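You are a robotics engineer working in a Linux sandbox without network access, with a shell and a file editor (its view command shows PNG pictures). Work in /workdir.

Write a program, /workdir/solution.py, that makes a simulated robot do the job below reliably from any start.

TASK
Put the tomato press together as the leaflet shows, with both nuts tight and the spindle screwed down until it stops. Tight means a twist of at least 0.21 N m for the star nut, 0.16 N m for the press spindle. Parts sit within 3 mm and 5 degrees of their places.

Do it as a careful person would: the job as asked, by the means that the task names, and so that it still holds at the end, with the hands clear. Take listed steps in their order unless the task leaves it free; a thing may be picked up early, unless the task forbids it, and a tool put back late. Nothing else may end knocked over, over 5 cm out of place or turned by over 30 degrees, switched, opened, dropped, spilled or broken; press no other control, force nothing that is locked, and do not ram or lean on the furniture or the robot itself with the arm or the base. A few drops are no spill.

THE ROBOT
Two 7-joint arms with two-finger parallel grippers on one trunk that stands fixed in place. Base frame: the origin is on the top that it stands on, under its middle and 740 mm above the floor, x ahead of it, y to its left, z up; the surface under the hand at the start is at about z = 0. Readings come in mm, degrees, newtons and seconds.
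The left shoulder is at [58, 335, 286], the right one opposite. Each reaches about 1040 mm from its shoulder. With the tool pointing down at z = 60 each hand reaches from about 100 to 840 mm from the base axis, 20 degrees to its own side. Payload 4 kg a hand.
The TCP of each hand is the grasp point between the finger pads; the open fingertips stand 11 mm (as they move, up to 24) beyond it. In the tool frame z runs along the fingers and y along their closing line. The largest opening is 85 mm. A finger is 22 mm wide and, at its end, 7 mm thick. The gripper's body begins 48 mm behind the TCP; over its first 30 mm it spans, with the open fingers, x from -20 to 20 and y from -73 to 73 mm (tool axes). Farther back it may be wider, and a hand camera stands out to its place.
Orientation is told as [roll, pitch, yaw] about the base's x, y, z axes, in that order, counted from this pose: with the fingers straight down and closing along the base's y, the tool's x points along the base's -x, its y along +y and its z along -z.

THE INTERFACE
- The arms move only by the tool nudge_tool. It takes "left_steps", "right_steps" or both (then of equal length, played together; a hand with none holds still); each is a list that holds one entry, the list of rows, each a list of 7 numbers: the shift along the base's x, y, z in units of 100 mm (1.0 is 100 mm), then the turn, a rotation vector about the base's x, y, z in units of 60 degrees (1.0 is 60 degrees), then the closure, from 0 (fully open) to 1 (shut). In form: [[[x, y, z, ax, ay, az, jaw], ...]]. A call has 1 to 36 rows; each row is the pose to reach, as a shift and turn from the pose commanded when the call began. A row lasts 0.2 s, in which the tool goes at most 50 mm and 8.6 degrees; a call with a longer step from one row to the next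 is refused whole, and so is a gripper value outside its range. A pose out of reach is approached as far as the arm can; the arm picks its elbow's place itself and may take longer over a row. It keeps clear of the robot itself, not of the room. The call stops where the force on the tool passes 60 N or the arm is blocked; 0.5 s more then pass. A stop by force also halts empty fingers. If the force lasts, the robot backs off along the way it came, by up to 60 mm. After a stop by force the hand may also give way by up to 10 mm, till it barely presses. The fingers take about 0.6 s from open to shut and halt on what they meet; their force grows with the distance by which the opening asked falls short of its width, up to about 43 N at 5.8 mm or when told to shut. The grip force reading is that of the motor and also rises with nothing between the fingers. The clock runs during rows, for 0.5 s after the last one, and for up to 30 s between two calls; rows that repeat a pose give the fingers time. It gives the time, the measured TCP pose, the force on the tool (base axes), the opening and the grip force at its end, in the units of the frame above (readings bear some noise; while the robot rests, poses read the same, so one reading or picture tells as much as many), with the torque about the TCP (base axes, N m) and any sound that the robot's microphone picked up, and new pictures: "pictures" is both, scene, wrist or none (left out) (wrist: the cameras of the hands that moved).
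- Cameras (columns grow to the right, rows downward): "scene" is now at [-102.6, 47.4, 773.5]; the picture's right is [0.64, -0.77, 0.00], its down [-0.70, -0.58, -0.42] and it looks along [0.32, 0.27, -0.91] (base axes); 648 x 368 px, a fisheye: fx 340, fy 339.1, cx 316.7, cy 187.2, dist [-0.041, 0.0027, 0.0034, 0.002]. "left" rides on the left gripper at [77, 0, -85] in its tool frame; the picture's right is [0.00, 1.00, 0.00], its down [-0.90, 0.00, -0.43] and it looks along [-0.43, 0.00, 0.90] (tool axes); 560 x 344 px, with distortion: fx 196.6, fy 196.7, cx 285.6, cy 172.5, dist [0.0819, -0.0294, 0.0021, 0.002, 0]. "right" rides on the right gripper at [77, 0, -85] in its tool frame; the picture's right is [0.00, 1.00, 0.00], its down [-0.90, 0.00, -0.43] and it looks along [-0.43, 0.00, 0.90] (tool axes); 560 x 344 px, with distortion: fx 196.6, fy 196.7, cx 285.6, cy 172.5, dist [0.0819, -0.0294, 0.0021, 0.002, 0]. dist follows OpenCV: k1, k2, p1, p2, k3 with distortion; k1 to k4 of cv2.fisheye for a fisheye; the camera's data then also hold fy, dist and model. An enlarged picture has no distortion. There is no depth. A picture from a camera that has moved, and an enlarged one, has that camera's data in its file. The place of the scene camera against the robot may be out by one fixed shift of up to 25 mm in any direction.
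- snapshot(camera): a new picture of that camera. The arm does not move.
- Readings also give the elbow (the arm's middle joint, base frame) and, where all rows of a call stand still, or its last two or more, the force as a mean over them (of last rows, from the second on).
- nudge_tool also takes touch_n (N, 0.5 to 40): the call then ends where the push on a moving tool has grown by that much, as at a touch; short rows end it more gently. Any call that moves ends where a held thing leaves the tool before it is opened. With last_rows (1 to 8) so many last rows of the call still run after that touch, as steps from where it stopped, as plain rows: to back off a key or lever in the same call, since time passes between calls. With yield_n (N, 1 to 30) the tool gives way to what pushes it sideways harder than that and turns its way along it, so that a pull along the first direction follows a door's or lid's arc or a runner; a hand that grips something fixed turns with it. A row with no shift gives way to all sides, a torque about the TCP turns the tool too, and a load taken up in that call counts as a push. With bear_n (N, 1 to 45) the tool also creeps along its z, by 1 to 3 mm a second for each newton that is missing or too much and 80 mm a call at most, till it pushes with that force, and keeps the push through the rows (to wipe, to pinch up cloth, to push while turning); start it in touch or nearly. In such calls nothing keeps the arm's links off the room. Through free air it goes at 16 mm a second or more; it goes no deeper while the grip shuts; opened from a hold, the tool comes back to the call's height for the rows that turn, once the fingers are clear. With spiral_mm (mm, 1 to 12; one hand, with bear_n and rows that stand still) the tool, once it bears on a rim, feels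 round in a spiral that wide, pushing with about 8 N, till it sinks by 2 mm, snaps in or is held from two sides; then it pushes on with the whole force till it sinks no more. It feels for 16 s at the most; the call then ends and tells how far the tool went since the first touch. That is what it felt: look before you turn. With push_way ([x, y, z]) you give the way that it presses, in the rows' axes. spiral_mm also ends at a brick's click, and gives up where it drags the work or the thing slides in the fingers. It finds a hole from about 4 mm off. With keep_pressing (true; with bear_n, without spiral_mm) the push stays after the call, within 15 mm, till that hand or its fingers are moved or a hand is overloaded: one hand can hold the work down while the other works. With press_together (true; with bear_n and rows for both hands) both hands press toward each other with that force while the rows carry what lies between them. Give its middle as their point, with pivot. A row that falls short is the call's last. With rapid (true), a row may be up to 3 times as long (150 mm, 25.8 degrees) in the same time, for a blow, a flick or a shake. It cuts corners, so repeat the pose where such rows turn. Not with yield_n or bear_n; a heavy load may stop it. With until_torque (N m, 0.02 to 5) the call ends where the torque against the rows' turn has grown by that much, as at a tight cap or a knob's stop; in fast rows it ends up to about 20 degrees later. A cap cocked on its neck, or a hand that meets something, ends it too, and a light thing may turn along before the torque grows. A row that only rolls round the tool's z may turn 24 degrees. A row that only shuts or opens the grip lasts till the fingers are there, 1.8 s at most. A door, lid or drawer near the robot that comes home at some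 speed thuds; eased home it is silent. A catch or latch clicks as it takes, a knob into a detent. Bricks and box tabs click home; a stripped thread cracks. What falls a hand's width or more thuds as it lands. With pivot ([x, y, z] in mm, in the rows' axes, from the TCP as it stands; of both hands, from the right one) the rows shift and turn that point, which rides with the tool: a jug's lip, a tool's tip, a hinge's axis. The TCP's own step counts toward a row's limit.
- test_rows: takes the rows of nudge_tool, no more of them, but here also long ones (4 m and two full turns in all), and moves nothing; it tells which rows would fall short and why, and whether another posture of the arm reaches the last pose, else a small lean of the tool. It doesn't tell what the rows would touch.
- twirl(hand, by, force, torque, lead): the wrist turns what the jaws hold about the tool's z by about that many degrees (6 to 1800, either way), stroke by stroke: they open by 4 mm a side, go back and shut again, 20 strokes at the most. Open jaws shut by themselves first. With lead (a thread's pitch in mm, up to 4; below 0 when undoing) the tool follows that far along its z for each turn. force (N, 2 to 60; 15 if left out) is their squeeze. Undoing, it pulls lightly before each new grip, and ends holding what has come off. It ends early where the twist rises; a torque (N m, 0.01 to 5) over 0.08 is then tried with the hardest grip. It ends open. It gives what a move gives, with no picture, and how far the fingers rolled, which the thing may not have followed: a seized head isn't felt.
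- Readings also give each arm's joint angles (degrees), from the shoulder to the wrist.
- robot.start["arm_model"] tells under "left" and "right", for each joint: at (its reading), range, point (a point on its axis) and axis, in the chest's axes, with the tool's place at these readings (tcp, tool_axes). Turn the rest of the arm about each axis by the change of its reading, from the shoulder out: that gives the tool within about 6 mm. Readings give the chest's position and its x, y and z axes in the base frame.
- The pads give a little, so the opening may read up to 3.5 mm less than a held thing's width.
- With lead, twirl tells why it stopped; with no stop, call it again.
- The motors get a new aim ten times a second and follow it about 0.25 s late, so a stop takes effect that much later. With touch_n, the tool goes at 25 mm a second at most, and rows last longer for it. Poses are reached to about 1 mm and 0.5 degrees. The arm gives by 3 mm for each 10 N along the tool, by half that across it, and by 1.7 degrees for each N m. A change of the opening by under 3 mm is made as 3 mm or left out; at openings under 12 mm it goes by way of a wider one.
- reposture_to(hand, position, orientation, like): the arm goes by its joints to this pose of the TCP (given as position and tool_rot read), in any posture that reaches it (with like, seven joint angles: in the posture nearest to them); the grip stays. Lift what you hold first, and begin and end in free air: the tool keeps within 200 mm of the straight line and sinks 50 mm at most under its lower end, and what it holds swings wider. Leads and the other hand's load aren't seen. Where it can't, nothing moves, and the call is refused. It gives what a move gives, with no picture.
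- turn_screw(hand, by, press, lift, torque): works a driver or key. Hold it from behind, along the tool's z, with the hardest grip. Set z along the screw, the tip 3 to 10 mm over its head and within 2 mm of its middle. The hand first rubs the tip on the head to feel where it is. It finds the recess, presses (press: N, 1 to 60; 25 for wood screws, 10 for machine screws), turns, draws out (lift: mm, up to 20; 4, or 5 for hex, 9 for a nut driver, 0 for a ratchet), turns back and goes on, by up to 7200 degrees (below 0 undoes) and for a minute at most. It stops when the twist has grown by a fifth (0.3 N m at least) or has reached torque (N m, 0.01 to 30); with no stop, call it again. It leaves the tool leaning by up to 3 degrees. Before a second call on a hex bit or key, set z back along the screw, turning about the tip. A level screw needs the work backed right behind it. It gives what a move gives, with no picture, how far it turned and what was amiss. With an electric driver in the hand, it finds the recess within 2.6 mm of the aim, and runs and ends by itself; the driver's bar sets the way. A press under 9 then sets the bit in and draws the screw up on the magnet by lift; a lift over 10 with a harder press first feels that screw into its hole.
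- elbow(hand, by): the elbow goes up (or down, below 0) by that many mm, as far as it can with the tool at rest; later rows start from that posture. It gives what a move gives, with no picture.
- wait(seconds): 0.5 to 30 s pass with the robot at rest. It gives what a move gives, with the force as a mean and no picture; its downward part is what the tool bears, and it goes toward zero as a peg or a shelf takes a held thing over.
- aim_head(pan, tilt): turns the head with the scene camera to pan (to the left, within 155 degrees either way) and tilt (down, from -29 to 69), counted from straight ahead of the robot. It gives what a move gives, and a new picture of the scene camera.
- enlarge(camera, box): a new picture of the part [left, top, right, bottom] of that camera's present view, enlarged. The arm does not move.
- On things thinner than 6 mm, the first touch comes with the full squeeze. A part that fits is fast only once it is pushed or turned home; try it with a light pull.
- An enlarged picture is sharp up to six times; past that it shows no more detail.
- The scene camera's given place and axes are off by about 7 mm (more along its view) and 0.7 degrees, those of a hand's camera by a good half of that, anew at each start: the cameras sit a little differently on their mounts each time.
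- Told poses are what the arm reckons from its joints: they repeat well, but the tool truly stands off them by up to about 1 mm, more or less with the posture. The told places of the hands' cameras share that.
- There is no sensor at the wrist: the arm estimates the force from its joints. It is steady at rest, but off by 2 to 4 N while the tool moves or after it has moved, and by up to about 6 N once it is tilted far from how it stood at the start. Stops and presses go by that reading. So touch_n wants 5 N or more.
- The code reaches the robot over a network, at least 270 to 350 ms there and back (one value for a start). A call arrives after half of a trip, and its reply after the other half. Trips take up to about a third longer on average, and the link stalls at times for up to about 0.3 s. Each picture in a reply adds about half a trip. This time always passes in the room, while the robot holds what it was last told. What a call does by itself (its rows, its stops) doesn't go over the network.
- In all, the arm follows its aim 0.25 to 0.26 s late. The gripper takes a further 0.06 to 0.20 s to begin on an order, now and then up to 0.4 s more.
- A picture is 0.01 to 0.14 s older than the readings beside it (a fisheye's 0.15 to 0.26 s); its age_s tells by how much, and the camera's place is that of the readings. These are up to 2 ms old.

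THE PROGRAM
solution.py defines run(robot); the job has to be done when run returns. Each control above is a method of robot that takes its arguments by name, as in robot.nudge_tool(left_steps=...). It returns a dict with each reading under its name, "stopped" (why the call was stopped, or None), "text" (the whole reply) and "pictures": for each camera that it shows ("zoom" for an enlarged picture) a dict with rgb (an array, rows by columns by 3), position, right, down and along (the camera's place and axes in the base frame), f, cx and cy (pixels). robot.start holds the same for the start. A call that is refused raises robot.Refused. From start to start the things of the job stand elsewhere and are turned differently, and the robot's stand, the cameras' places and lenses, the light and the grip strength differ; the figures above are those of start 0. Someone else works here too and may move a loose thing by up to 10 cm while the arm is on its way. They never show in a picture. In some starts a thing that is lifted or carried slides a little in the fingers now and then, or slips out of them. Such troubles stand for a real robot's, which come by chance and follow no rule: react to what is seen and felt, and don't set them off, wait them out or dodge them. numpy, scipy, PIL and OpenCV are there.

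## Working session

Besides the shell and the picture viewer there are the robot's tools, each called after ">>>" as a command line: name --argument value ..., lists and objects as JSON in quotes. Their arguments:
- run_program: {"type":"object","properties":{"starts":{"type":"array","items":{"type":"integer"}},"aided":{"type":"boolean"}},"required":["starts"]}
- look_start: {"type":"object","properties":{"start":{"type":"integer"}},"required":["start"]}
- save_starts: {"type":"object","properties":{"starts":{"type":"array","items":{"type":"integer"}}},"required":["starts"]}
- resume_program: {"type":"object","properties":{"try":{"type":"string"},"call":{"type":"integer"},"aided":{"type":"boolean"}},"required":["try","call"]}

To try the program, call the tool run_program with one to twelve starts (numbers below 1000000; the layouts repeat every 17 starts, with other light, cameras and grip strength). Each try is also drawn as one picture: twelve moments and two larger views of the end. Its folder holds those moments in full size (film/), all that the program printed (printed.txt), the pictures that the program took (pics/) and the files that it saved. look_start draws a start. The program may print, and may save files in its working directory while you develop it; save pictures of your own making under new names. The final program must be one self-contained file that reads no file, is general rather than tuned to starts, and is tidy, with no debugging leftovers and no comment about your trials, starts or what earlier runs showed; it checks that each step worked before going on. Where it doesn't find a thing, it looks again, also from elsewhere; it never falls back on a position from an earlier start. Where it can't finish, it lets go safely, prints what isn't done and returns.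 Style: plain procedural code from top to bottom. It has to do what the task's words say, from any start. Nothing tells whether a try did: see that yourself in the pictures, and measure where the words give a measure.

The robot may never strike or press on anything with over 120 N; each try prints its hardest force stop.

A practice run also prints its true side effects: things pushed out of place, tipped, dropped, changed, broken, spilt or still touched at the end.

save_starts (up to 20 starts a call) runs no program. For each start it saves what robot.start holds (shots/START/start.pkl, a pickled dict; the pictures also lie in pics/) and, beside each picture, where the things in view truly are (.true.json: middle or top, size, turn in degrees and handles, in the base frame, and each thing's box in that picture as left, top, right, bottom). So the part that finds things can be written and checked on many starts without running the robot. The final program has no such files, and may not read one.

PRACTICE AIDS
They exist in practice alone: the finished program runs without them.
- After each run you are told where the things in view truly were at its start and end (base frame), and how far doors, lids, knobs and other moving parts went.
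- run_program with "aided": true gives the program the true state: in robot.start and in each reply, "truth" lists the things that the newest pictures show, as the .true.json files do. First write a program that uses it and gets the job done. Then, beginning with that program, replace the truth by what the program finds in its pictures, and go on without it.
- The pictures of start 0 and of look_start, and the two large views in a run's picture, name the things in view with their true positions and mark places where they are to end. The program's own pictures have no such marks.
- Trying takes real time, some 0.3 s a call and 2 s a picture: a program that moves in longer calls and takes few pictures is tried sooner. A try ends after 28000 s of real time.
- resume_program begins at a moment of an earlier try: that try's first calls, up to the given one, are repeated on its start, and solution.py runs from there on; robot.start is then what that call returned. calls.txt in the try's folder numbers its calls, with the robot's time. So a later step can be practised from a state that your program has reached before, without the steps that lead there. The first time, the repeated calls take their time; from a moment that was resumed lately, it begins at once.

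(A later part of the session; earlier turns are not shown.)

```bash
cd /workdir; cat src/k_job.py
```

```text
# ---------------------------------------------------------------- the job

PATIENCE = 5000.0  # seconds, after which the job is given up
LOOKOUT_HEIGHT = 430.0
# for each hand, the lookouts round its arm's foot: bearing, distance and the fingers' lean
LOOKOUTS = dict(right=[(-5, 380, -20), (35, 380, -10), (72, 380, -5)],
                left=[(88, 430, -25), (70, 260, 0), (48, 430, -25), (8, 380, -15), (-35, 360, -5), (-62, 300, 5)])
PARKED = dict(right=(-30, 270), left=(60, 330))
JOB = [('plate', 0), ('block', 0)] + [('stave', n) for n in range(10)] + [('hoop', 0), ('yoke', 0), ('nut', 0), ('nut', 1), ('spindle', 0)]


def lookout(hand, bearing, reach, tilt=0):
    return from_polar(hand, [[bearing, reach, LOOKOUT_HEIGHT, 0, tilt, 0]])[0]


def park(hand):
    travel(hand, lookout(hand, *PARKED[hand]))
    note_rest(hand)


def use(hand):
    """Get the other arm out of this one's way."""
    if S['active'] != hand:
        park(S['active'])
        S['active'] = hand


def survey():
    """Views of the whole table from both hands."""
    views = []
    for hand in ('right', 'left'):
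        aim_jaws(hand, 0)
        for spot in LOOKOUTS[hand]:
            if travel(hand, lookout(hand, *spot)):
                views.append(look(hand))
        if hand == 'right':
            park(hand)
    return views


def begin(robot):
    """Learn where the cameras sit, raise the hands, and find the room and all that is on the table."""
    S.update(robot=robot, read=robot.start, arm=robot.start['arm_model'], chest=np.array(robot.start['chest position']),
             held=dict(left=None, right=None), jaw=dict(left=0.0, right=0.0), rods=dict(left=[], right=[]), active='left',
             seated=[], dropped=[], fallen=set(), shunned=[], table={}, spout=np.zeros(3), clutter=np.full((MAP_SIZE, MAP_SIZE), 99, np.float32))
    S['things'] = [dict(kind='trunk', pose=np.eye(4))] + [dict(kind='column', arm=hand, pose=shift(*arm_foot(hand))) for hand in SIDE]
    S['camera'] = {hand: inv(tool_pose(hand)) @ camera_pose(robot.start['pictures'][hand]) for hand in SIDE}
    for hand in SIDE:
        S['camera'][hand] = true_camera(hand, robot.enlarge(camera=hand, box=[135, 150, 435, 334])['pictures']['zoom'])[0]
        aim_jaws(hand, 0)
        polar = to_polar(hand, tool_pose(hand))
        play(hand, line(tool_pose(hand), from_polar(hand, [[polar[0], min(polar[1], 400), LOOKOUT_HEIGHT, *polar[3:]]])[0]))
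    views = survey()
    learn_table_tone(views)
    for view in views:
        sort_colours(view)
    S['things'].append(find_room(views))
    S['things'] += find_leaflets(views)
    notice(views)
    map_clutter(views)


def has_new(kind, before):
    return any(all(thing is not old for old in before) for thing in loose(kind))


def fell_into_place(hand, kind, place, seat):
    """Whether a part that fell at this place has ended on its seat."""
    if kind in THREADS or not things('base') or np.linalg.norm(apply(inv(press_pose() @ seat), place[None])[0, :2]) > 70:
        return False
    if not go_to_see(hand, (press_pose() @ seat)[:3, 3], 280, []) or not locate_press(hand, seat):
        return False
    thing = dict(kind=kind, pose=press_pose() @ seat)
    for other in loose(kind):
        if np.linalg.norm(middle_of(other) - middle_of(thing)) < 60:
            forget(other)
    _, support, astray = inspect(hand, thing)
    if support > 0.72 and not astray:
        note_seated(thing, seat)
    return 'seat' in thing


def borne_out_again(hand, thing):
    """Whether a view from another side, if there is any to be had, bears out what seemed to be a fallen part."""
    tried, before = [unit(thing.pop('seen_from') - middle_of(thing))], dict(thing)
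    while len(tried) < 4 and go_to_see(hand, middle_of(thing), 285, tried):
        view = look(hand, box_round(thing, 70))
        sort_colours(view)
        if tried[-1] @ tried[0] < 0.97 and settle(thing, [view], 6) and thing['support'] > 0.52:
            return True
        thing.update(before)
    log('   ghost', thing['kind'], middle_of(thing), len(tried))  #dev
    return len(tried) == 1


def confirm_fallen(hand):
    for thing in loose(*TOPPLED):
        if 'seen_from' in thing and not borne_out_again(hand, thing):
            forget(thing)


def hunt(hand, kind, place):
    """Look for a part that fell near this place, from several sides."""
    before, place, tried = loose(kind), place * [1, 1, 0], []
    for far, margin in ((320, 130), (320, 130), (320, 200), (420, 330)):
        if go_to_see(hand, place, far, tried):
            notice([look(hand, place + grid([-margin, margin], [-margin, margin], [0, 60]))], fallen=kind)
            confirm_fallen(hand)
            if has_new(kind, before) or not lacking(kind):
                return


def search(kind, fallen):
    """Look over the table again, in more detail, till another thing of this kind shows; it may have fallen over."""
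    before = loose(kind)
    for thing in before:
        thing.update(blur=9.0, doubted=True)
    for hand in SIDE:
        for spot in sorted(LOOKOUTS[hand], key=lambda spot: distance(lookout(hand, *spot), tool_pose(hand))):
            use(hand)
            aim_jaws(hand, 0)
            if travel(hand, lookout(hand, *spot)):
                whole = look(hand)
                quarters = [look(hand, ground(whole, corner + grid([0, 230], [0, 135]))) for corner in grid([70, 260], [10, 110])]
                notice([whole] + quarters)
                for view in quarters if fallen and not has_new(kind, before) else []:
                    notice([view], fallen=kind)
                confirm_fallen(hand)
                if has_new(kind, before):
                    return


def better_hand(thing, task):
    """The hand to try first: the right one for what the trunk shields from the left, the mounting one for what is ready for it."""
    x, y, _ = middle_of(thing)
    return 'right' if x < 90 and y < 0 and not thing.get('placed') else task['fitter'] if right_way_up(thing) else 'left'


def choose(kind, task):
    """The plan for the handiest thing of this kind: first one that has fallen, then one that stands, then the nearest."""
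    order = sorted(loose(kind), key=lambda thing: (not thing.get('fallen'), not right_way_up(thing),
                                                   np.linalg.norm(middle_of(thing)[:2] - arm_foot('left')) - 10 * middle_of(thing)[2]))
    choices = [(better_hand(thing, task), thing) for thing in order]
    choices += [(OTHER_HAND[hand], thing) for hand, thing in choices]
    plans = (planner(hand, thing, task) for planner in (plan_move, plan_clearing, plan_drag) for hand, thing in choices)
    return next(filter(None, plans), None)


def carry_out(plan):
    """Make the planned move with a part. Returns whether that has mounted it."""
    use(plan['hand'])
    plan = approach(plan)
    if plan and plan['aim'] == DRAGGING:
        drag(plan)
    elif plan and pick(plan):
        if not plan['aim'] and mount(plan):
            return True
        set_down(plan)
    return False


def bring_within_reach(margin, lengths):
    """Slide the press a little if a post stands where no hand could turn its nut, or only just."""
    for _ in range(3):
        S['shunned'] = []
        plan = things('base') and nut_costs(margin).max() > 99 and plan_shift(nut_costs(margin).argmax(), lengths)
        if not plan:
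            return
        use(plan['hand'])
        shift_press(plan)


def do_step(kind, place):
    """Bring a part of this kind to its place in the press. Returns whether it sits there."""
    if kind in ('plate', 'yoke', 'nut'):
        bring_within_reach(0 if kind == 'nut' else 4, [20, 34, 46] + [64, 84, 120] * (kind != 'plate'))
    seats, setbacks = seats_for(kind, place), 0
    S['shunned'] = []
    for _ in range(40):
        if S['read']['t'] > PATIENCE:
            break
        while S['dropped']:
            hand, dropped, where = S['dropped'].pop()
            setbacks = 0
            if dropped == kind and fell_into_place(hand, kind, where, seats[0]):
                return True
            hunt(hand, dropped, where)
        confirm_fallen(S['active'])
        task = make_task(kind, seats) if things('base') else None
        log(' task', task and task['fitter'], task and task['cost'])  #dev
        plan = task and task['cost'] < 99 and choose(kind, task)
        if plan:
            if carry_out(plan):
                return True
            continue
        setbacks += 1
        if setbacks > (4 if loose(kind) else 2):
            break
        S['shunned'] = []
        if not task:
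            search('base', False)
        elif task['cost'] < 99:
            search(kind, setbacks > 1 or kind in S['fallen'])
        else:
            hunt(S['active'], kind, (press_pose() @ seats[0])[:3, 3])
    return False


def run(robot):
    begin(robot)
    for done, (kind, place) in enumerate(JOB):
        log('STEP', kind, place)  #dev
        if not do_step(kind, place):
            print('Not done, so not in the press:', ', '.join(kind for kind, _ in JOB[done:]))
            break
    park(S['active'])
    for thing in S['seated']:
        if thing['slack']:
            print('Not done: the %s is on its thread, but not surely tight.' % thing['kind'])
```

```bash
cd /workdir; cat src/j_handle.py
```

```text
# ---------------------------------------------------------------- taking and setting down

def box_round(thing, margin):
    low, high, _ = bounds(thing)
    return grid(*zip(low - margin * (X + Y), high + margin * (X + Y)))


def go_to_see(hand, place, far, tried):
    """Take the empty hand to where its camera sees this place from about so far, and not from the sides tried, to which that is added.

    Returns whether it got there.
    """
    bearing = to_polar(hand, shift(*place) @ DOWN)[0]
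    tools = from_polar(hand, grid(bearing + span(-60, 60, 12), span(220, 700, 40), place[2] + far + [-90, -20, 50], [0],
                                  span(-36, 24, 12), span(-110, 110, 55)))
    cameras = tools @ S['camera'][hand]
    local, sides = apply(inv(cameras), place[None])[:, 0], unit(cameras[:, :3, 3] - place)
    costs = np.square((unit(local) - unit(Z - 0.15 * Y)) / 0.3).sum(1) + np.square((np.linalg.norm(local, axis=1) - far) / 90)
    costs += 8 * np.abs(sides[:, 2] - 0.96) + sum(4 * np.exp((sides @ side - 1) / 0.04) for side in tried)
    costs += 2 * roll_costs(hand, tool_pose(hand), tools)
    best = np.argsort(costs)[:1200]
    best = best[hand_room(hand, tools[best], 0) > 15]
    costs[best] += postures(hand, tools[best])[1] if len(best) else 0
    tall, spots = blocks_of(things('trunk', 'column', 'leaflet')), place + ring(25, 10, 4)
    clear = (n for n in sorted(best, key=lambda n: costs[n])
             if costs[n] < 12 and not any(hidden(solids, pose, cameras[n, :3, 3], spots).any() for solids, pose in tall))
    aim_jaws(hand, 0)
    for _, n in zip(range(8), clear):
        if travel(hand, tools[n]):
            tried.append(sides[n])
            return True
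    return False


def examine(hand, thing, margin):
    """Look at a thing and at what is around it. Returns whether it is still there."""
    view = look(hand, box_round(thing, margin))
    notice([view], thing, thing['kind'] if thing.get('fallen') or thing['kind'] in S['fallen'] else None)
    if known(thing) and thing['kind'] in {'stave', *S['fallen']} and thing['support'] < 0.8:
        try_propped(thing, view)
    return known(thing)


def feel(hand, goal, newtons=8, via=None):
    """Go slowly to the goal, or till the hand meets something. Returns how far short it ended."""
    start = tool_pose(hand)
    play(hand, line(start, goal, 5) if via is None else line(start, via, 5, 3) + line(via, goal, 5), touch_n=newtons)
    log('  feel', (S['read']['stopped'] or '')[:17], (tool_pose(hand) - goal)[:3, 3], force(hand))  #dev
    return distance(tool_pose(hand), goal)


def draw_back(hand, length=APPROACH):
    play(hand, line(tool_pose(hand), tool_pose(hand) @ shift(0, 0, -length), 20))


def approach(plan):
    """Look at a thing from above and from near by, and end with the hand before it. Returns the plan as it is then, or None."""
    hand, thing = plan['hand'], plan['thing']
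    for height, margin in ((SAFE_HEIGHT, 110), (0, 20), (0, None)):
        tool = thing['pose'] @ plan['grip']['pose']
        near = tool @ shift(0, 0, -APPROACH)
        aim_jaws(hand, plan['grip']['opening'])
        if (distance(tool_pose(hand), near) > 6 or angle(tool_pose(hand), near) > 6) and not go_over(hand, tool, height, APPROACH):
            S['shunned'].append(tool)
            return None
        if margin:
            if not examine(hand, thing, margin):
                return None
            plan = plan_move(hand, thing, plan['task']) or plan['aim'] == DRAGGING and plan_drag(hand, thing, plan['task'])
            if not plan:
                return None
    return plan


def drag(plan):
    """Draw a stave over the table under the fingertips, or push another part before them."""
    hand, thing = plan['hand'], plan['thing']
    tool = thing['pose'] @ plan['grip']['pose']
    log(' drag', middle_of(thing), plan['slide'], 'lean', lean(tool), 'open', plan['grip']['opening'], check(thing))  #dev
    if feel(hand, shift(0, 0, -1) @ tool, via=tool @ shift(0, 0, 6 - APPROACH)) < 4:
        start = tool_pose(hand)
        if thing['kind'] == 'stave':
            play(hand, [start] * 4 + line(start, shift(*plan['slide']) @ start, 6), bear_n=9, push_way=[0, 0, -1])
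        else:
            feel(hand, shift(*plan['slide'] + 4 * unit(plan['slide'])) @ start, 14)
            thing['fallen'] = True
        log('  dragged', (tool_pose(hand) - start)[:3, 3], force(hand), S['read']['stopped'])  #dev
        thing.update(pose=shift(*(tool_pose(hand) - start)[:2, 3]) @ thing['pose'], blur=3.0)
    S['shunned'].append(tool)
    draw_back(hand)
    examine(hand, thing, 80)


def pick(plan):
    """Grip a thing and lift it. Returns whether the hand holds it."""
    hand, thing, grip = plan['hand'], plan['thing'], plan['grip']
    tool, shifts = thing['pose'] @ grip['pose'], way_out(hand, thing, grip)
    log(' pick', thing['kind'], hand, middle_of(thing), 'aim', plan['aim'], 'lean', lean(tool), 'open', grip['opening'], check(thing))  #dev
    if feel(hand, tool, via=tool @ shift(0, 0, 6 - APPROACH)) < 3:
        set_jaws(hand, 0)
        log('  gap', gap(hand), force(hand), (tool_pose(hand) - tool)[:3, 3])  #dev
        if -5 < gap(hand) - grip['width'] < 3:
            thing.update(hand=hand, grip=inv(grip['hold']), width=gap(hand), origin=thing['pose'], fallen=False, doubted=False)
            S['held'][hand] = thing
            corners = [tool_pose(hand)] + [shift(*step) @ tool for step in shifts]
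            play(hand, [pose for a, b in zip(corners[:-1], corners[1:]) for pose in line(a, b, 14)])
            log('  lifted', gap(hand), force(hand), S['read']['left_wrist_torque'])  #dev
            return still_held(hand)
        if gap(hand) < 2.5:
            lose(hand, thing)
        set_jaws(hand, max(grip['opening'], gap(hand) + 6))
    S['shunned'].append(tool)
    draw_back(hand)
    return False


def lose(hand, thing):
    """Note that a part has fallen near the hand and has to be found anew."""
    log('  lost', thing['kind'], gap(hand))  #dev
    forget(thing)
    S['fallen'].add(thing['kind'])
    S['dropped'].append((hand, thing['kind'], tool_pose(hand)[:3, 3]))


def still_held(hand):
    """Whether the load is still between the fingers."""
    if S['held'][hand] and gap(hand) < 2.5:
        lose(hand, S['held'][hand])
        S['held'][hand] = None
    return S['held'][hand] is not None


def fit_load(thing, view):
    """The pose of a thing that may have slid or turned between the pads, and how well the view bears it out."""
    kind, tool = thing['kind'], view['tool']
    shape, slides = LOBED.get(kind, SHAPES[kind]), grid(span(-12, 12, 1), [0], span(-8, 17, 1))
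    pitches = dict(nut=[0], spindle=span(-18, 18, 3)).get(kind, span(-20, 20, 1 if shape['radius'] > 60 else 2))
    spins = dict(nut=span(-21, 21, 3), spindle=span(-28, 28, 7)).get(kind, span(-21, 21, 7) if kind == 'stave' and thing['width'] > 20 else [0])
    turns = grid(pitches, span(-6, 6, 3) if kind == 'spindle' else [0], spins)
    turned = [tool @ turn(Y, pitch) @ turn(X, roll) @ thing['grip'] @ turn(Z, spin) for pitch, roll, spin in turns]
    scores = np.array([edge_scores(shape, pose, slides @ tool[:3, :3].T, view, 1 / grain(view, tool[:3, 3]), 200)[0] for pose in turned])
    scores -= 0.004 * (np.linalg.norm(slides, axis=1) + np.linalg.norm(turns * [1, 1, kind not in LOBED], axis=1)[:, None])
    best = {len(turned) // 2, *np.argsort(-scores.max(1))[:5 + len(turned) // 50]}
    guesses = [tool @ thing['grip']] + [shift(*tool[:3, :3] @ slides[scores[n].argmax()]) @ turned[n] for n in best]
    slack = [1, 0.4, 1] + [0 if kind == 'nut' else 1] * 3  # a nut is too short to show how it leans
    fits = [fit(shape, guess, [view], slack, reaches=(2, 1.4, 1.0, 0.6, 0.4), frame=inv(guess) @ tool) for guess in guesses]
    if kind in LOBED:
        fits = [(pose @ turn(Z, -heading((inv(guesses[0]) @ pose)[:, 0])), support) for pose, support in fits]
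    return max(fits, key=lambda each: each[1] - 0.008 * (angle(each[0], guesses[0]) + distance(each[0], guesses[0])))


def check_load(hand):
    """See how the load sits between the fingers. Returns whether it is there."""
    if not still_held(hand):
        return False
    thing = S['held'][hand]
    corners = apply(thing['grip'], SHAPES[thing['kind']]['corners'])
    view = look(hand, apply(tool_pose(hand), np.vstack([corners + [x, 0, z] for x, z in grid([-13, 13], [-10, 18])])))
    pose, support = fit_load(thing, view)
    change = inv(view['tool']) @ pose @ inv(thing['grip'])  #dev
    log('  load', thing['kind'], change[:3, 3], rotvec(np.eye(4), change), 'support', '%.2f' % support, check(dict(thing, pose=pose)))  #dev
    if support > 0.4:
        thing['grip'] = inv(view['tool']) @ pose
    return True


def let_go(hand, spare):
    """Open the fingers by this much and draw them off the load."""
    thing = S['held'][hand]
    thing.update(pose=tool_pose(hand) @ thing['grip'], hand=None, blur=1.0)
    S['held'][hand] = None
    set_jaws(hand, max(thing['width'] + spare, gap(hand)))
    draw_back(hand)


def carry_over(hand, pose, height):
    """Carry the load to above this pose of it and see how it sits in the hand. Returns whether it got there."""
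    tool = pose @ inv(S['held'][hand]['grip'])
    if go_over(hand, tool, height):
        return check_load(hand)
    if still_held(hand):
        S['shunned'].append(tool)
    return False


def lower(hand, pose):
    """Set the load down at this pose, if the way there is clear and the place is still free."""
    thing = S['held'][hand]
    if not carry_over(hand, pose, SAFE_HEIGHT):
        return
    notice([look(hand)])
    if (pose is thing['origin'] or load_room(hand, thing, pose[None])[0] > 5) and carry_over(hand, pose, 18):
        tool = pose @ inv(thing['grip'])
        play(hand, line(tool_pose(hand), shift(0, 0, 8) @ tool, 10), touch_n=12)
        feel(hand, shift(0, 0, -1.5) @ tool, 6)
        if still_held(hand):
            let_go(hand, 12)
            thing.update(pose=pose, placed=pose is not thing['origin'], fallen=not right_way_up(dict(thing, pose=pose)) and thing['kind'] != 'stave')


def set_down(plan):
    """Put the load on a free place from which it can be taken better; or else back where it was, or else straight down."""
    hand, thing = plan['hand'], plan['thing']
    for attempt in range(6):
        if still_held(hand):
            grip = dict(plan['grip'], hold=inv(thing['grip']))
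            task = plan['task'] if plan['aim'] and attempt < 3 else dict(plan['task'], costs=None)
            pose = best_spot(hand, thing, grip, tool_pose(hand), plan['aim'] or FINAL, task)[0] if things('base') else None
            lower(hand, thing['origin'] if pose is None or attempt == 5 else pose)
    if thing['pose'] is thing['origin']:
        S['shunned'] += [thing['origin'] @ plan['grip']['pose']] * 2
    if still_held(hand):
        feel(hand, shift(0, 0, -lowest(hand, tool_pose(hand))) @ tool_pose(hand))
        let_go(hand, 12)
        lose(hand, thing)


# ---------------------------------------------------------------- mounting

def press_top():
    return max(bounds(thing)[1][2] for thing in things('base') + S['seated'])


def fit_base(pose, view):
    move_press(pose)
    return fit(SHAPES['base'], pose, [view], [3, 3, 1, 0, 0, 2], blocks_of(neighbours(things('base')[0])), (5, 3, 2, 1.2, 0.8, 0.6))


def locate_press(hand, seat):
    """Fit the base closely to a new picture that shows this seat, too. Returns whether it is about where it was thought."""
    base = things('base')[0]
    marks = np.vstack([ring(95, 32, 12), grid([-POST - 12, POST + 12], [0], [14, 112]), seat[:3, 3] + grid(*[[-20, 20]] * 3)])
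    view, level = look(hand, apply(base['pose'], marks)), shift(0, 0, -base['pose'][2, 3]) @ base['pose']
    fits = [fit_base(level, view)]
    for yaw, reach in grid(span(-8, 8, 2), [15, 45]) if fits[0][1] < 0.7 else []:
        shifts, turned = grid(span(-reach, reach, 2.5), span(-reach, reach, 2.5), [0]), level @ turn(Z, yaw)
        scores = edge_scores(SHAPES['base'], turned, shifts, view, 2.5 / grain(view, level[:3, 3]), 300)[0]
        fits.append(fit_base(shift(*shifts[scores.argmax()]) @ turned, view))
    pose, support = max(fits, key=lambda each: each[1])
    log('  base', (pose - level)[:3, 3], rotvec(level, pose), pose[2, 3], 'support', '%.2f' % support, check(dict(base, pose=pose)))  #dev
    if support < 0.55:
        move_press(level)
        notice([look(hand)], base)
        return False
    sort_colours(view)
    base['blur'] = 0.1
    move_press(spout_first(pose, [view]))
    return distance(pose, level) + 2 * angle(pose, level) < 15


def shift_press(plan):
    """Take the press by a post and slide it over the table."""
    hand, grip = plan['hand'], plan['grip']
    aim_jaws(hand, 40)
    for height in (press_top(), 0):
        if not go_over(hand, press_pose() @ grip['pose'], height, APPROACH) or not locate_press(hand, np.eye(4)):
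            return
    tool = press_pose() @ grip['pose']
    log(' shift', plan['slide'], hand, lean(tool))  #dev
    if feel(hand, tool, via=tool @ shift(0, 0, 6 - APPROACH)) < 3:
        set_jaws(hand, 0)
        start = tool_pose(hand)
        log('  gap', gap(hand), force(hand))  #dev
        if 14 < gap(hand) < 32:  # the post, or the yoke's foot on it
            play(hand, line(start, shift(*plan['slide']) @ start, 4))
            log('  shifted', (tool_pose(hand) - start)[:3, 3], force(hand))  #dev
            move_press(shift(*(tool_pose(hand) - start)[:2, 3]) @ press_pose())
        set_jaws(hand, 40)
    draw_back(hand)
    locate_press(hand, np.eye(4))


def off_seat(hand, seat):
    """How far the load is beside its seat, and how far above it."""
    x, y, z = (inv(press_pose()) @ tool_pose(hand) @ S['held'][hand]['grip'])[:3, 3] - seat[:3, 3]
    return np.hypot(x, y), z


def bring_over(hand, seat):
    """Carry the load to just above where it meets the press, by way of a look at both. Returns whether it is there."""
    thing = S['held'][hand]
    for _ in range(3):
        if not things('base') or not carry_over(hand, press_pose() @ seat, press_top() + 14):
            return False
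        if locate_press(hand, seat):
            tool = press_pose() @ seat @ inv(thing['grip'])
            play(hand, line(tool_pose(hand), shift(0, 0, tool_pose(hand)[2, 3] - tool[2, 3]) @ tool, 10))
            return feel(hand, shift(0, 0, ENTRY[thing['kind']] + 7) @ tool) < 3
    return False


def push_home(hand, seat):
    """Lower the load onto its seat; if it catches, feel round for it or try a little aside. Returns whether it went in."""
    thing = S['held'][hand]
    kind, entry = thing['kind'], ENTRY[thing['kind']]
    caught = max(2.5, 0.4 * entry)
    for aside in np.vstack([np.zeros(3), ring(2, 0, 4)[[1, 3, 0, 2]]]):
        if not check_load(hand) or not locate_press(hand, seat):
            return False
        tool = press_pose() @ seat @ shift(*aside) @ inv(thing['grip'])
        play(hand, line(tool_pose(hand), shift(0, 0, entry + 5) @ tool, 10))
        feel(hand, shift(0, 0, -12 if kind in THREADS else -6) @ tool)
        log('  seat height', np.array(off_seat(hand, seat)))  #dev
        # feeling round would swing a stave between the pads
        if still_held(hand) and off_seat(hand, seat)[1] > caught and kind != 'stave':
            play(hand, [tool_pose(hand)] * 3, bear_n=10, spiral_mm=4, push_way=[0, 0, -1])
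            log('  spiral', S['read']['stopped'], (inv(press_pose()) @ tool_pose(hand) @ thing['grip'])[:3, 3] - seat[:3, 3])  #dev
        if still_held(hand) and off_seat(hand, seat)[1] > 2.5:
            feel(hand, shift(0, 0, -7 - off_seat(hand, seat)[1]) @ tool_pose(hand), 12)
        if not still_held(hand):
            return False
        beside, above = off_seat(hand, seat)
        if beside < 7 and -8 < above < caught:
            return True
        play(hand, line(tool_pose(hand), shift(0, 0, entry + 7 - above) @ tool_pose(hand), 8))
    return False


def tighten(hand, thing, seat):
    """Screw down what is between the fingers. Returns whether it stopped, twice running, at the twist that makes it tight."""
    thread, stops = THREADS[thing['kind']], 0
    for _ in range(14):
        stopped = command('twirl', hand=hand, by=400, force=20, torque=thread['torque'], lead=thread['pitch']) or ''
        log('  twirl', S['read']['text'][S['read']['text'].find('fingers rolled'):], (inv(press_pose()) @ tool_pose(hand))[:3, 3] - seat[:3, 3] * [1, 1, 0], joints(hand), check(dict(thing, pose=press_pose() @ seat)))  #dev
        stops = stops + 1 if 'torque asked' in stopped else 0
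        if stops == 2 or 'nothing' in stopped:
            break
        # the wrist strays over many strokes, so the open fingers go back to the thread's axis
        aim_jaws(hand, max(thing['width'] + 10, gap(hand)))
        start = wound_back(hand, thing['kind'], (press_pose() @ seat)[:3, 3])
        play(hand, polar_way(hand, to_polar(hand, tool_pose(hand)), to_polar(hand, start)))
    return stops == 2


def inspect(hand, thing):
    """Where a new picture shows a part that should be on its seat, how well it bears that out, and whether that is off the seat."""
    view = look(hand, box_round(dict(thing, pose=shift(0, 0, 8) @ thing['pose']), 25))
    sort_colours(view)
    slack, options = [0.7, 0.7, 3, 1, 1, 1] if thing['kind'] in THREADS else [3, 3, 3, 2, 2, 2], dict(others=blocks_of(neighbours(thing)))
    fits = [fit_part(thing['kind'], shift(0, 0, up) @ thing['pose'], view, slack, np.eye(4), options) for up in (0, 5, 10, 16, 23)]
    pose, support = max(fits, key=lambda each: each[1] - 0.006 * distance(each[0], thing['pose']))
    off, tilt = middle_of(dict(thing, pose=pose)) - middle_of(thing), tilt_of(inv(thing['pose']) @ pose)
    log('  sits', off, tilt, 'support', '%.2f' % support, check(thing))  #dev
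    return pose, support, support > 0.5 and (np.linalg.norm(off[:2]) > 4 or off[2] > 5.5 or tilt > 5)


def note_seated(thing, seat, slack=False):
    thing.update(seat=seat, slack=slack)
    S['seated'].append(thing)
    follow_base()


def mount(plan):
    """Put the load on its seat in the press. Returns whether it is there."""
    hand, thing = plan['hand'], plan['thing']
    kind, tight = thing['kind'], False
    seat, cost = best_seat(hand, thing, plan['grip'], tool_pose(hand), plan['task']['seats'])
    if cost > 99:
        return False
    if not bring_over(hand, seat) or not push_home(hand, seat):
        if S['held'][hand]:
            S['dropped'].append((hand, kind, tool_pose(hand)[:3, 3]))  # another part may have fallen in its way
        return False
    if kind in THREADS:
        tight = tighten(hand, thing, seat)
        seat = shift(0, 0, THREADS[kind]['end'] - seat[2, 3]) @ seat
    let_go(hand, 8)
    if kind in THREADS:
        locate_press(hand, seat)
    thing['pose'] = press_pose() @ seat if things('base') else thing['pose']
    pose, support, astray = inspect(hand, thing)
    if support < 0.55 and not tight and go_to_see(hand, middle_of(thing), 250, []):
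        pose, support, astray = max((pose, support, astray), inspect(hand, thing), key=lambda each: each[1])
    if tight or support > 0.42 and not astray:
        note_seated(thing, seat, kind in THREADS and (astray or not tight))
    elif astray:
        thing.update(pose=pose, fallen=True)
    else:
        lose(hand, thing)
    return 'seat' in thing
```

```bash
cd /workdir; cat src/h_find.py
```

```text
# ---------------------------------------------------------------- finding things

def things(*kinds):
    return [thing for thing in S['things'] if thing['kind'] in kinds]


def lacking(kind):
    """Whether a thing of this kind is still to be found. One for which no plan could be made may be a mistake."""
    return sum(not thing.get('doubted') for thing in things(kind)) < COUNTS[kind]


def press_pose():
    return things('base')[0]['pose']


def middle_of(thing):
    return apply(thing['pose'], SHAPES[thing['kind']]['middle'][None])[0]


def blocks_of(some):
    return [(SHAPES[thing['kind']]['solids'], thing['pose']) for thing in some]


def on_table(points, margin=0.0):
    """Which points lie over the press's stretch of the table."""
    x, y, _ = np.moveaxis(apply(inv(things('room')[0]['pose']), points), -1, 0)
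    return (x > margin) & (x < TABLE_DEPTH - margin) & (y < -margin) & (y > margin - STRETCH)


def from_edges(points):
    """How far points are from the table's long edges, over which a thing could fall."""
    return TABLE_DEPTH / 2 - np.abs(apply(inv(things('room')[0]['pose']), points)[..., 0] - TABLE_DEPTH / 2)


def learn_table_tone(views):
    """The table's tone in each hand's camera, from the patch in front of the trunk."""
    patch = grid(span(80, 300, 10), span(-200, 450, 10), [0])
    for hand in {view['hand'] for view in views}:
        seen = [lookup(view['tone'], project(view, patch[in_sight(view, patch)])[0]) for view in views if view['hand'] == hand]
        S['table'][hand] = np.median(np.vstack(seen), 0)


def sort_colours(view):
    """Give each pixel a colour by how its tone differs from the table's."""
    tone = cv2.GaussianBlur(view['tone'], (0, 0), 0.7) - S['table'][view['hand']].astype(np.float32)
    for reach in (0.05, 0.03):
        plain = (np.abs(tone[::3, ::3, 1:]).max(2) < reach) & (np.abs(tone[::3, ::3, 0]) < 0.7) & (view['open'][::3, ::3] > 0)
        if plain.mean() > 0.06:
            tone -= np.median(tone[::3, ::3][plain], 0)
    bright, red, yellow = np.moveaxis(tone, 2, 0)
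    grey = np.abs(red) + np.abs(yellow) < 0.085
    weight = (grey & (view['open'] > 0) & (np.abs(bright) < 0.5))[::4, ::4].astype(np.float32)
    around = cv2.GaussianBlur(weight * bright[::4, ::4], (0, 0), 12) / (cv2.GaussianBlur(weight, (0, 0), 12) + 0.05)
    dim = (bright < cv2.resize(np.minimum(around, 0), bright.shape[::-1]) - 0.3) & (red + yellow < 0.03)
    blue = red + yellow < -0.085
    wood = (yellow + 0.25 * bright > 0.185) & (bright > -0.55) & (red > 0.06)
    view['colour'] = np.select([(red > 0.3) & (yellow < 0.5 * red - 0.08), wood, (yellow > 0.055) & (red > 0.06),
                                (blue & (bright < -0.05)) | dim, blue | (bright > 0.3), grey],
                               [RED, WOOD, BROWN, DARK, PALE, TABLE], OTHER).astype(np.uint8)


def match(kind, pose, shifts, views, step):
    """How well edges and colours bear out a thing at the pose, moved by each of the shifts, to within a step."""
    shape, total, weight = SHAPES[kind], 0.0, 0.0
    for view in views:
        edges, shown = edge_scores(shape, pose, shifts, view, step / max(grain(view, apply(pose, shape['middle'][None])[0]), 0.1))
        total, weight = total + edges * colour_scores(shape, pose, shifts, view) * shown, weight + shown
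    return total / (weight + 0.25)


def close_in(kind, pose, views, reach):
    """The best pose within reach of this one, moved and turned on the table."""
    middle = apply(pose, SHAPES[kind]['middle'][None])[0]
    shifts = grid(span(-reach, reach, reach / 4), span(-reach, reach, reach / 4), [0])
    turns = np.degrees(reach / SHAPES[kind]['radius']) * np.array([0, -0.3, 0.3, -0.6, 0.6, -1, 1])
    poses = [shift(*middle) @ turn(Z, a) @ shift(*-middle) @ pose for a in turns[:1 if looks_round(kind, pose) else 7]]
    scores = np.array([match(kind, turned, shifts, views, reach / 3) for turned in poses])
    best = np.unravel_index(scores.argmax(), scores.shape)
    return shift(*shifts[best[1]]) @ poses[best[0]], scores.max()


def looks_round(kind, pose):
    return kind in ROUND and lean(pose) < 10


def sweep(kind, rests, places, views, step):
    """For each place on the table, the best of these resting poses and its score."""
    scores = np.zeros((len(rests), len(places)))
    tiles = np.floor(places[:, :2] / max(0.45 * views[0]['eye'][2], 2 * SHAPES[kind]['radius'])) @ [1, 1000]
    for part in (tiles == key for key in np.unique(tiles)):
        middle = places[part].mean(0)
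        facing = [view for view in views if in_sight(view, places[part] + 10 * Z).any() or kind == 'leaflet']
        for n, rest in enumerate(rests if facing else []):
            scores[n, part] = match(kind, shift(*middle) @ rest, places[part] - middle, facing, step)
    poses = np.array(rests)[scores.argmax(0)]
    poses[:, :3, 3] += places
    return poses, scores.max(0)


def find_room(views):
    """The table with the wall at its end and the railing along its front, from where its colour shows."""
    seen = np.zeros(len(CELLS), np.uint8)
    for view in views:
        seen |= at_cells(view, (view['colour'] == TABLE) & view['open'])
    cells = CELLS[cv2.morphologyEx(seen.reshape(MAP_SIZE, -1), cv2.MORPH_OPEN, np.ones((9, 9), np.uint8)).ravel() > 0]
    rears, best = np.arange(-400, 1, 3), (0, 0, 0)
    for yaw in span(-90, 45, 0.5):
        across = np.sort(cells @ turn(Z, yaw)[:3, 0])
        counts = np.searchsorted(across, rears + TABLE_DEPTH - 10) - np.searchsorted(across, rears + 10)
        best = max(best, (counts.max(), yaw, rears[counts.argmax()]))
    pose = turn(Z, best[1]) @ shift(best[2])
    local = apply(inv(pose), cells)
    pose = pose @ shift(0, np.percentile(local[(local[:, 0] > 100) & (local[:, 0] < 500), 1], 99.7) + 5)
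    return dict(kind='room', pose=fit(SHAPES['room'], pose, views, [10, 10, 0, 0, 0, 1], reaches=(14, 8, 5, 3))[0])


def at_cells(view, mask):
    """Which cells of the table's map show within this mask."""
    pixels, depth = project(view, CELLS)
    return (lookup(255 * mask.astype(np.uint8), pixels) == 255) & (depth > 50) & (depth < 1000)


def find_leaflets(views):
    room = things('room')[0]['pose']
    places = apply(room, grid(span(400, 700, 20), span(-2000, -200, 20), [0]))
    poses, scores = sweep('leaflet', [turn(Z, heading(room[:, 0]) + a) for a in span(-15, 15, 5)], places, views, 18)
    found = []
    for _ in range(2):
        pose, score = close_in('leaflet', close_in('leaflet', poses[scores.argmax()], views, 24)[0], views, 8)
        scores[distance(poses, pose) < 420] = 0
        log('leaflet', round(score, 2), pose[:2, 3], heading(pose[:, 0]))  #dev
        if score > 0.22:
            found.append(dict(kind='leaflet', pose=fit(SHAPES['leaflet'], pose, views, [4, 4, 0, 0, 0, 1], reaches=(6, 4, 3))[0]))
    return found


def neighbours(thing):
    """The things that may hide a part of this one."""
    return [other for other in S['things'] if other is not thing and other['kind'] != 'room'
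            and np.linalg.norm(middle_of(other) - middle_of(thing)) < SHAPES[other['kind']]['radius'] + SHAPES[thing['kind']]['radius'] + 130]


def shown_spots(thing, view):
    """The thing's spots that face the camera, their colours, and which of them nothing hides."""
    points, colours = facing_spots(SHAPES[thing['kind']], thing['pose'], view)
    shown = in_sight(view, points)
    for solids, pose in blocks_of(neighbours(thing) + [thing]) if shown.any() else []:
        shown[shown] = ~hidden(solids, pose, view['eye'], points[shown] + 1.5 * unit(view['eye'] - points[shown]))
    return points, colours, shown


def colours_seen(thing, view):
    """How much of a thing is in sight, and which shares of that have its own colour and the table's."""
    points, colours, shown = shown_spots(thing, view)
    if not shown.any():
        return 0.0, 0.0, 0.0
    columns, rows = np.round(project(view, points[shown])[0]).astype(int).T
    found = view['colour'][rows, columns]
    return shown.mean(), np.mean(found & colours[shown] > 0), np.mean(found & ~colours[shown] == TABLE)


def levelled(thing, view):
    """The nearest pose in which a part rests on the bare table, with its middle at the same place in the view."""
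    kind, pose = thing['kind'], thing['pose']
    spins = np.arange(0, 360, dict(stave=90, yoke=180).get(kind, 5))
    ups = np.array([(pose @ turn(Z, spin) @ turn(X, -tilt))[:3, 2] for spin, tilt in grid(spins, TOPPLED[kind])])
    up = ups[ups[:, 2].argmax()]
    rest = resting(kind, turn(unit(np.cross(up, Z)), np.degrees(np.arccos(min(up[2], 1)))) @ pose)
    place = ground(view, project(view, middle_of(thing)[None])[0], middle_of(dict(thing, pose=rest))[2])[0]
    return shift(*place[:2]) @ rest


def best_view(thing, views):
    """The view that shows a thing in most detail, and its blur there: a pixel's size, counted larger if a part is hidden."""
    blurs = [max(grain(view, middle_of(thing)), 0.2) / max(np.r_[shown_spots(thing, view)[2], 0].mean(), 1e-3) ** 2 for view in views]
    return views[np.argmin(blurs)], min(blurs)


def spout_first(pose, views):
    """This pose of the base or its opposite: the one with the spout where red has shown, till staves are in the press."""
    body = [solid for n, solid in enumerate(SHAPES['base']['solids']) if n != 2]
    for view in views if len(S['seated']) < 3 else []:
        for side in (1, -1):
            spots = apply(pose, side * grid([-5, 0, 5], [-100, -104, -108], [0]) + 27 * Z)
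            pixels = project(view, spots)[0]
            shown = in_sight(view, spots) & ~hidden(body, pose, view['eye'], ground(view, pixels))
            red, bare = (lookup(np.uint8(view['colour'] == colour), pixels)[shown].sum() for colour in (RED, TABLE))
            S['spout'] = S['spout'] - side * pose[:3, 1] * (float(red) - bare) / max(grain(view, spots[0]), 1)
    return pose @ turn(Z, 180 * (S['spout'] @ pose[:3, 1] > 0))


def fit_part(kind, pose, view, slack, frame, options):
    """Fit a kind's shape. The spindle is then tried with the lobes of its knob, and a block that has fallen the other way round."""
    fits = [fit(SHAPES[kind], pose, [view], slack, frame=frame, **options)]
    for spin in range(0, 60, 10) if kind == 'spindle' and fits[0][1] > 0.3 else []:
        pose, support = fit(LOBED[kind], fits[0][0] @ turn(Z, spin), [view], slack, frame=turn(Z, -spin) @ frame, **options)
        fits.append((pose @ turn(Z, -spin), support))
    if kind == 'block' and kind in S['fallen']:
        flip = shift(*2 * SHAPES[kind]['middle']) @ turn(X, 180)
        fits.append(fit(SHAPES[kind], pose @ flip, [view], slack, frame=flip @ frame, **options))
        return max(fits, key=lambda each: each[1] * colour_scores(SHAPES[kind], each[0], np.zeros((1, 3)), view)[0])
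    return max(fits, key=lambda each: each[1])


def settle(thing, views, reach):
    """Fit a thing to the best of the views. Returns whether edges and colours there bear it out."""
    kind, shape = thing['kind'], SHAPES[thing['kind']]
    view, thing['blur'] = best_view(thing, views)
    fine = max(0.8, 0.6 * grain(view, middle_of(thing)))
    options = dict(others=blocks_of(neighbours(thing)), reaches=np.geomspace(max(reach, 2 * fine), fine, 5))
    may_lean = kind == 'stave' or thing.get('fallen')
    pose = levelled(thing, view) if may_lean else thing['pose']
    pose, support = fit_part(kind, pose, view, [5, 5, 0, 0, 0, 0 if looks_round(kind, pose) else 5],
                             inv(pose) @ shift(*middle_of(dict(thing, pose=pose))), options)
    if may_lean:
        free, free_support = fit_part(kind, thing['pose'], view, [6, 6, 6, 8, 8, 8], shift(*shape['middle']), options)
        sunk = room_at(apply(pose, thing_points(kind)), [thing]).min() < -3.5
        raised = apply(free - pose, shape['middle'][None])[0, 2] > (2 + 2 * fine) * min(1, 55 / shape['radius'])
        if free_support > support + (-0.05 if sunk else 0.08) and raised:
            pose, support = free, free_support
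    thing['pose'] = spout_first(pose, views) if kind == 'base' and support > 0.35 else pose
    shown, own, bare = colours_seen(thing, view)
    thing.update(support=support, likeness=support * own)
    log('   fit', kind, middle_of(thing), 'tilt %.1f blur %.2f support %.2f shown %.2f own %.2f bare %.2f' % (tilt_of(pose), thing['blur'], support, shown, own, bare))  #dev
    return support > 0.35 and support * own > 0.33 and own > 0.65 and shown > 0.2


def explain(view, some):
    """Close the pixels that these things account for."""
    for thing in some:
        own = np.bitwise_or.reduce(SHAPES[thing['kind']]['spot_colours']) if thing['kind'] in COUNTS else 255
        size = 1 + int(np.clip(1.5 / grain(view, middle_of(thing)), 1, 6)) + 4 * (thing['kind'] not in COUNTS)
        view['open'] = view['open'] & ~(covered(view, blocks_of([thing]), size) & ((view['colour'] != WOOD) | (own & WOOD > 0)))


def blobs(view, colour):
    """The open pixels of a colour, without those in thin streaks."""
    size = 3 + 2 * int(1.2 * view['f'] / view['eye'][2])
    return np.argwhere(cv2.erode((view['colour'] & colour > 0) * view['open'], np.ones((size, size), np.uint8)))[:, ::-1]


def search_step(kind):
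    return np.clip(SHAPES[kind]['radius'] / 10, 3.5, 9)


def guesses(kind, rests, propped, rest_of):
    """Poses that a thing may have where its colour shows, with their scores. If that is a common one, it is propped only on known things."""
    colour, anchor, period = SIGNS[kind]
    radius, step = SHAPES[kind]['radius'], search_step(kind)
    poses, scores = [np.zeros((0, 4, 4))], [np.zeros(0)]
    signs = [blobs(view, colour) for view in rest_of]
    for n, rest in enumerate(rests + propped):
        x, y, z = apply(rest, np.array([anchor], float))[0]
        places = np.vstack([ground(view, pixels, z) for view, pixels in zip(rest_of, signs)])
        if kind in THREADS and rest[2, 2] < -0.8:  # its metal end hides the dark middle
            places = (places[:, None] + ring(9 if kind == 'nut' else 17, 0, 8)).reshape(-1, 3)
        places = np.unique(np.round(places[on_table(places, 5)] / step) @ [1, 1j, 0]) * step
        places = np.c_[places.real, places.imag, 0 * places.real]
        if n >= len(rests) and len(places) and colour not in (WOOD, RED):
            places = places[room_at(places + z * Z, most=radius + 20) < radius + 10]
        if len(places) > 3:
            yaws = [0] if looks_round(kind, rest) else span(0, 360 if propped else period, np.degrees(1.6 * step / radius))[1:]
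            found = sweep(kind, [turn(Z, a) @ shift(-x, -y) @ rest for a in yaws], places, rest_of, step)
            poses, scores = poses + [found[0]], scores + [found[1]]
    return np.vstack(poses), np.concatenate(scores)


def discover(kind, views, rest_of):
    """Search what is left of the views for more things of a kind."""
    anchor, step = np.array([SIGNS[kind][1]], float), search_step(kind)
    poses, scores = guesses(kind, [resting(kind, turn(X, tilt), support) for tilt, support in RESTS.get(kind, [(0, 0)])], [], rest_of)
    for _ in range(3 * COUNTS[kind] + 1):
        if not len(scores) or scores.max() < 0.1 or not lacking(kind):
            break
        guess = poses[scores.argmax()]
        scores[(distance(poses, guess) < 3 * step) & (angle(poses, guess) < 25)] = 0
        pose, score = close_in(kind, guess, rest_of, step)
        thing = dict(kind=kind, pose=pose)
        # what has fallen may lie in any way and look like something else, so from then on a find has to fit well
        if score > 0.15 and settle(thing, views, step) and (thing['support'] > 0.66 or not S['fallen']):
            log('   new', kind, 'score %.2f' % score)  #dev
            S['things'].append(thing)
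            points = apply(poses, anchor)[:, 0]
            before = np.sum([in_sight(view, points) for view in rest_of], 0)
            for view in rest_of:
                explain(view, [thing])
            scores *= np.sum([in_sight(view, points) for view in rest_of], 0) > 0.5 * before


def unexplained_on_press(view):
    """Like unexplained, but the press and the arms' feet stay open, and only those edges count that they don't account for."""
    press = things('base', 'column') + S['seated']
    rest = {key: value for key, value in view.items() if isinstance(key, str)}
    rest['open'] = unexplained(view)['open'] | view['open'] & covered(view, blocks_of(press), 6)
    rest['fresh'] = np.ones(view['open'].shape, np.uint8)
    for thing in press:
        shape, width = SHAPES[thing['kind']], 2 + int(2 / grain(view, middle_of(thing)))
        index = shown_edges(shape, thing['pose'], view, blocks_of(neighbours(thing)), 2000)
        ends = [project(view, apply(thing['pose'], shape['points'][index] + mm * shape['along'][index]))[0] for mm in (-2, 2)]
        cv2.polylines(rest['fresh'], np.round(np.stack(ends, 1)).astype(np.int32), False, 0, width)
    explain(rest, loose('stave', 'plate', 'block'))
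    return rest


def discover_fallen(kind, views):
    """Search the views for parts of a kind that may lie in any way, on the table or on other things."""
    step, rest_of = search_step(kind), [unexplained_on_press(view) for view in views]
    rests = [turn(X, tilt) for tilt in TOPPLED[kind]] + [turn(Y, 90)] * (kind == 'stave')
    if kind == 'yoke':
        propped = [turn(Y, pitch) @ turn(X, roll) for pitch, roll in grid(span(0, 42, 7), span(-150, 180, 30))]
    elif kind == 'stave':
        propped = [turn(X, tilt) @ turn(Z, spin) for tilt, spin in grid(span(6, 90, 12), span(0, 150, 30))]
    else:
        propped = [turn(X, tilt) for tilt in span(0, 180, 15)]
    poses, scores = guesses(kind, [resting(kind, rest) for rest in rests],
                            [resting(kind, rest, support) for rest in propped for support in (0, 28, 70, 115)], rest_of)
    best = np.argsort(-scores)[:3000]
    poses, scores = poses[best], scores[best]
    if len(best):
        scores *= np.percentile(room_at(apply(poses, thing_points(kind)[::3])), 15, axis=1) > -4
    found = []
    while len(scores) and scores.max() > 0.1 and len(found) < 30:
        thing = dict(kind=kind, pose=close_in(kind, poses[scores.argmax()], rest_of, step)[0], fallen=True)
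        scores[(distance(poses, poses[scores.argmax()]) < 3 * step) & (angle(poses, poses[scores.argmax()]) < 20)] = 0
        likely = settle(thing, views, step) and settle(thing, views, step / 2) and thing['support'] > 0.58
        found.append((likely * thing['likeness'] * match(kind, thing['pose'], np.zeros((1, 3)), rest_of, 1.5)[0], thing))
        log('      cand', found[-1][0] * 100)  #dev
    for score, thing in sorted(found, key=lambda each: -each[0]):
        points = apply(thing['pose'], thing_points(kind))
        if (score > 0.14 and lacking(kind) and np.percentile(room_at(points), 5) > -3
                and max(in_sight(view, points).mean() for view in rest_of) > 0.4):
            log('   fallen', kind, middle_of(thing), tilt_of(thing['pose']), '%.2f %.2f' % (thing['support'], score), check(thing))  #dev
            S['things'].append(dict(thing, seen_from=best_view(thing, views)[0]['eye']))
            for view in rest_of:
                explain(view, [thing])


def try_propped(thing, view):
    """Give a part that fits badly a pose near by in which it is propped up, if that fits much better."""
    before = list(S['things'])
    forget(thing)
    discover_fallen(thing['kind'], [view])
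    for new in S['things'][len(before) - 1:]:
        if new['support'] > max(thing['support'] + 0.12, 0.72) and np.linalg.norm(middle_of(new) - middle_of(thing)) < 60:
            thing.update(pose=new['pose'], support=new['support'], fallen=True)
    S['things'] = before


def unexplained(view):
    """A copy of the view in which only the table, and what is on it but not yet known, is open."""
    rest = dict(view, open=view['open'] & covered(view, [([cuboid(4, TABLE_DEPTH - 4, -1900, -2, 0, 1)], things('room')[0]['pose'])]))
    explain(rest, [thing for thing in S['things'] if thing['kind'] != 'room'])
    return rest


def forget(thing):
    S['things'] = [other for other in S['things'] if other is not thing]


def known(thing):
    return any(other is thing for other in S['things'])


def loose(*kinds):
    """The things of these kinds that are neither in a hand nor in the press."""
    return [thing for thing in things(*kinds) if not thing.get('hand') and 'seat' not in thing]


def follow_base():
    """What sits in the press goes where its base is."""
    S['things'] = [thing for thing in S['things'] if 'seat' not in thing]
    for base in things('base'):
        for thing in S['seated']:
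            thing['pose'] = base['pose'] @ thing['seat']
        S['things'] += S['seated']


def move_press(pose):
    things('base')[0]['pose'] = pose
    follow_base()


def recheck(views, wanted):
    """Fit the loose things anew where the views cast doubt on them or show them better, and forget those that they don't bear out.

    Returns the forgotten things that may be there all the same.
    """
    unsure = []
    for thing in sorted(loose(*COUNTS), key=lambda thing: -middle_of(thing)[2]):
        view, blur = best_view(thing, views)
        shown, own, bare = colours_seen(thing, view)
        before = dict(thing)
        doubt = (blur < 0.8 * thing['blur'] or bare > 0.15 or own < 0.6) and not (thing['kind'] == 'base' and S['seated'])
        grazing = unit(view['eye'] - middle_of(thing))[2] < 0.42 and np.linalg.norm(view['eye'] - middle_of(thing)) > 280
        if shown < 0.25 or not (thing is wanted or doubt and not grazing):
            continue
        borne_out = bare < 0.6 and (settle(thing, [view], np.clip(3 * thing['blur'], 3, 9)) or thing['support'] > 0.7 + bare / 3)
        if not borne_out or thing is wanted and thing.get('fallen') and thing['support'] < 0.55:
            thing.update(before)
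            if blur < 2.5 or bare > 0.6:
                log('   gone', thing['kind'], middle_of(thing), 'shown %.2f own %.2f bare %.2f' % (shown, own, bare))  #dev
                forget(thing)
                unsure += [thing] * int(bare < 0.45 and thing is not wanted)
    return unsure


def notice(views, wanted=None, fallen=None):
    """Bring the things up to date with these views; the wanted one is fitted anew in any case, and one kind may have fallen."""
    for view in views:
        sort_colours(view)
    unsure = recheck(views, wanted)
    kept = list(S['things'])
    follow_base()
    if not things('base'):
        discover('base', views, [unexplained(view) for view in views])
        follow_base()
    if fallen and lacking(fallen):
        discover_fallen(fallen, views)
    missing = [kind for kind in COUNTS if lacking(kind) and kind != 'base' and (things('base') or not S['seated'])]
    rest_of = [unexplained(view) for view in views] if missing else []
    for kind in missing:
        discover(kind, views, rest_of)
    for thing in unsure:
        new = [other for other in things(thing['kind']) if all(other is not old for old in kept)]
        if lacking(thing['kind']) and all(np.linalg.norm(middle_of(other) - middle_of(thing)) > 45 for other in new):
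            S['things'].append(thing)
            kept.append(thing)
    S['things'] = [thing for thing in S['things'] if not thing.get('doubted') or lacking(thing['kind'])]
    follow_base()


def map_clutter(views):
    """How far each cell of the table's map is from what else lies about."""
    strange, bare = np.zeros((2, len(CELLS)), bool)
    for view in views:
        rest = unexplained(view)
        strange |= at_cells(rest, (rest['colour'] & (PALE | BROWN | OTHER) > 0) & rest['open'])
        bare |= at_cells(view, (view['colour'] == TABLE) & view['open'])
    clutter = cv2.morphologyEx((strange & ~bare).reshape(MAP_SIZE, -1).astype(np.uint8), cv2.MORPH_OPEN, np.ones((3, 3), np.uint8))
    S['clutter'] = 5 * cv2.distanceTransform(1 - clutter, cv2.DIST_L2, 3) - 12
```

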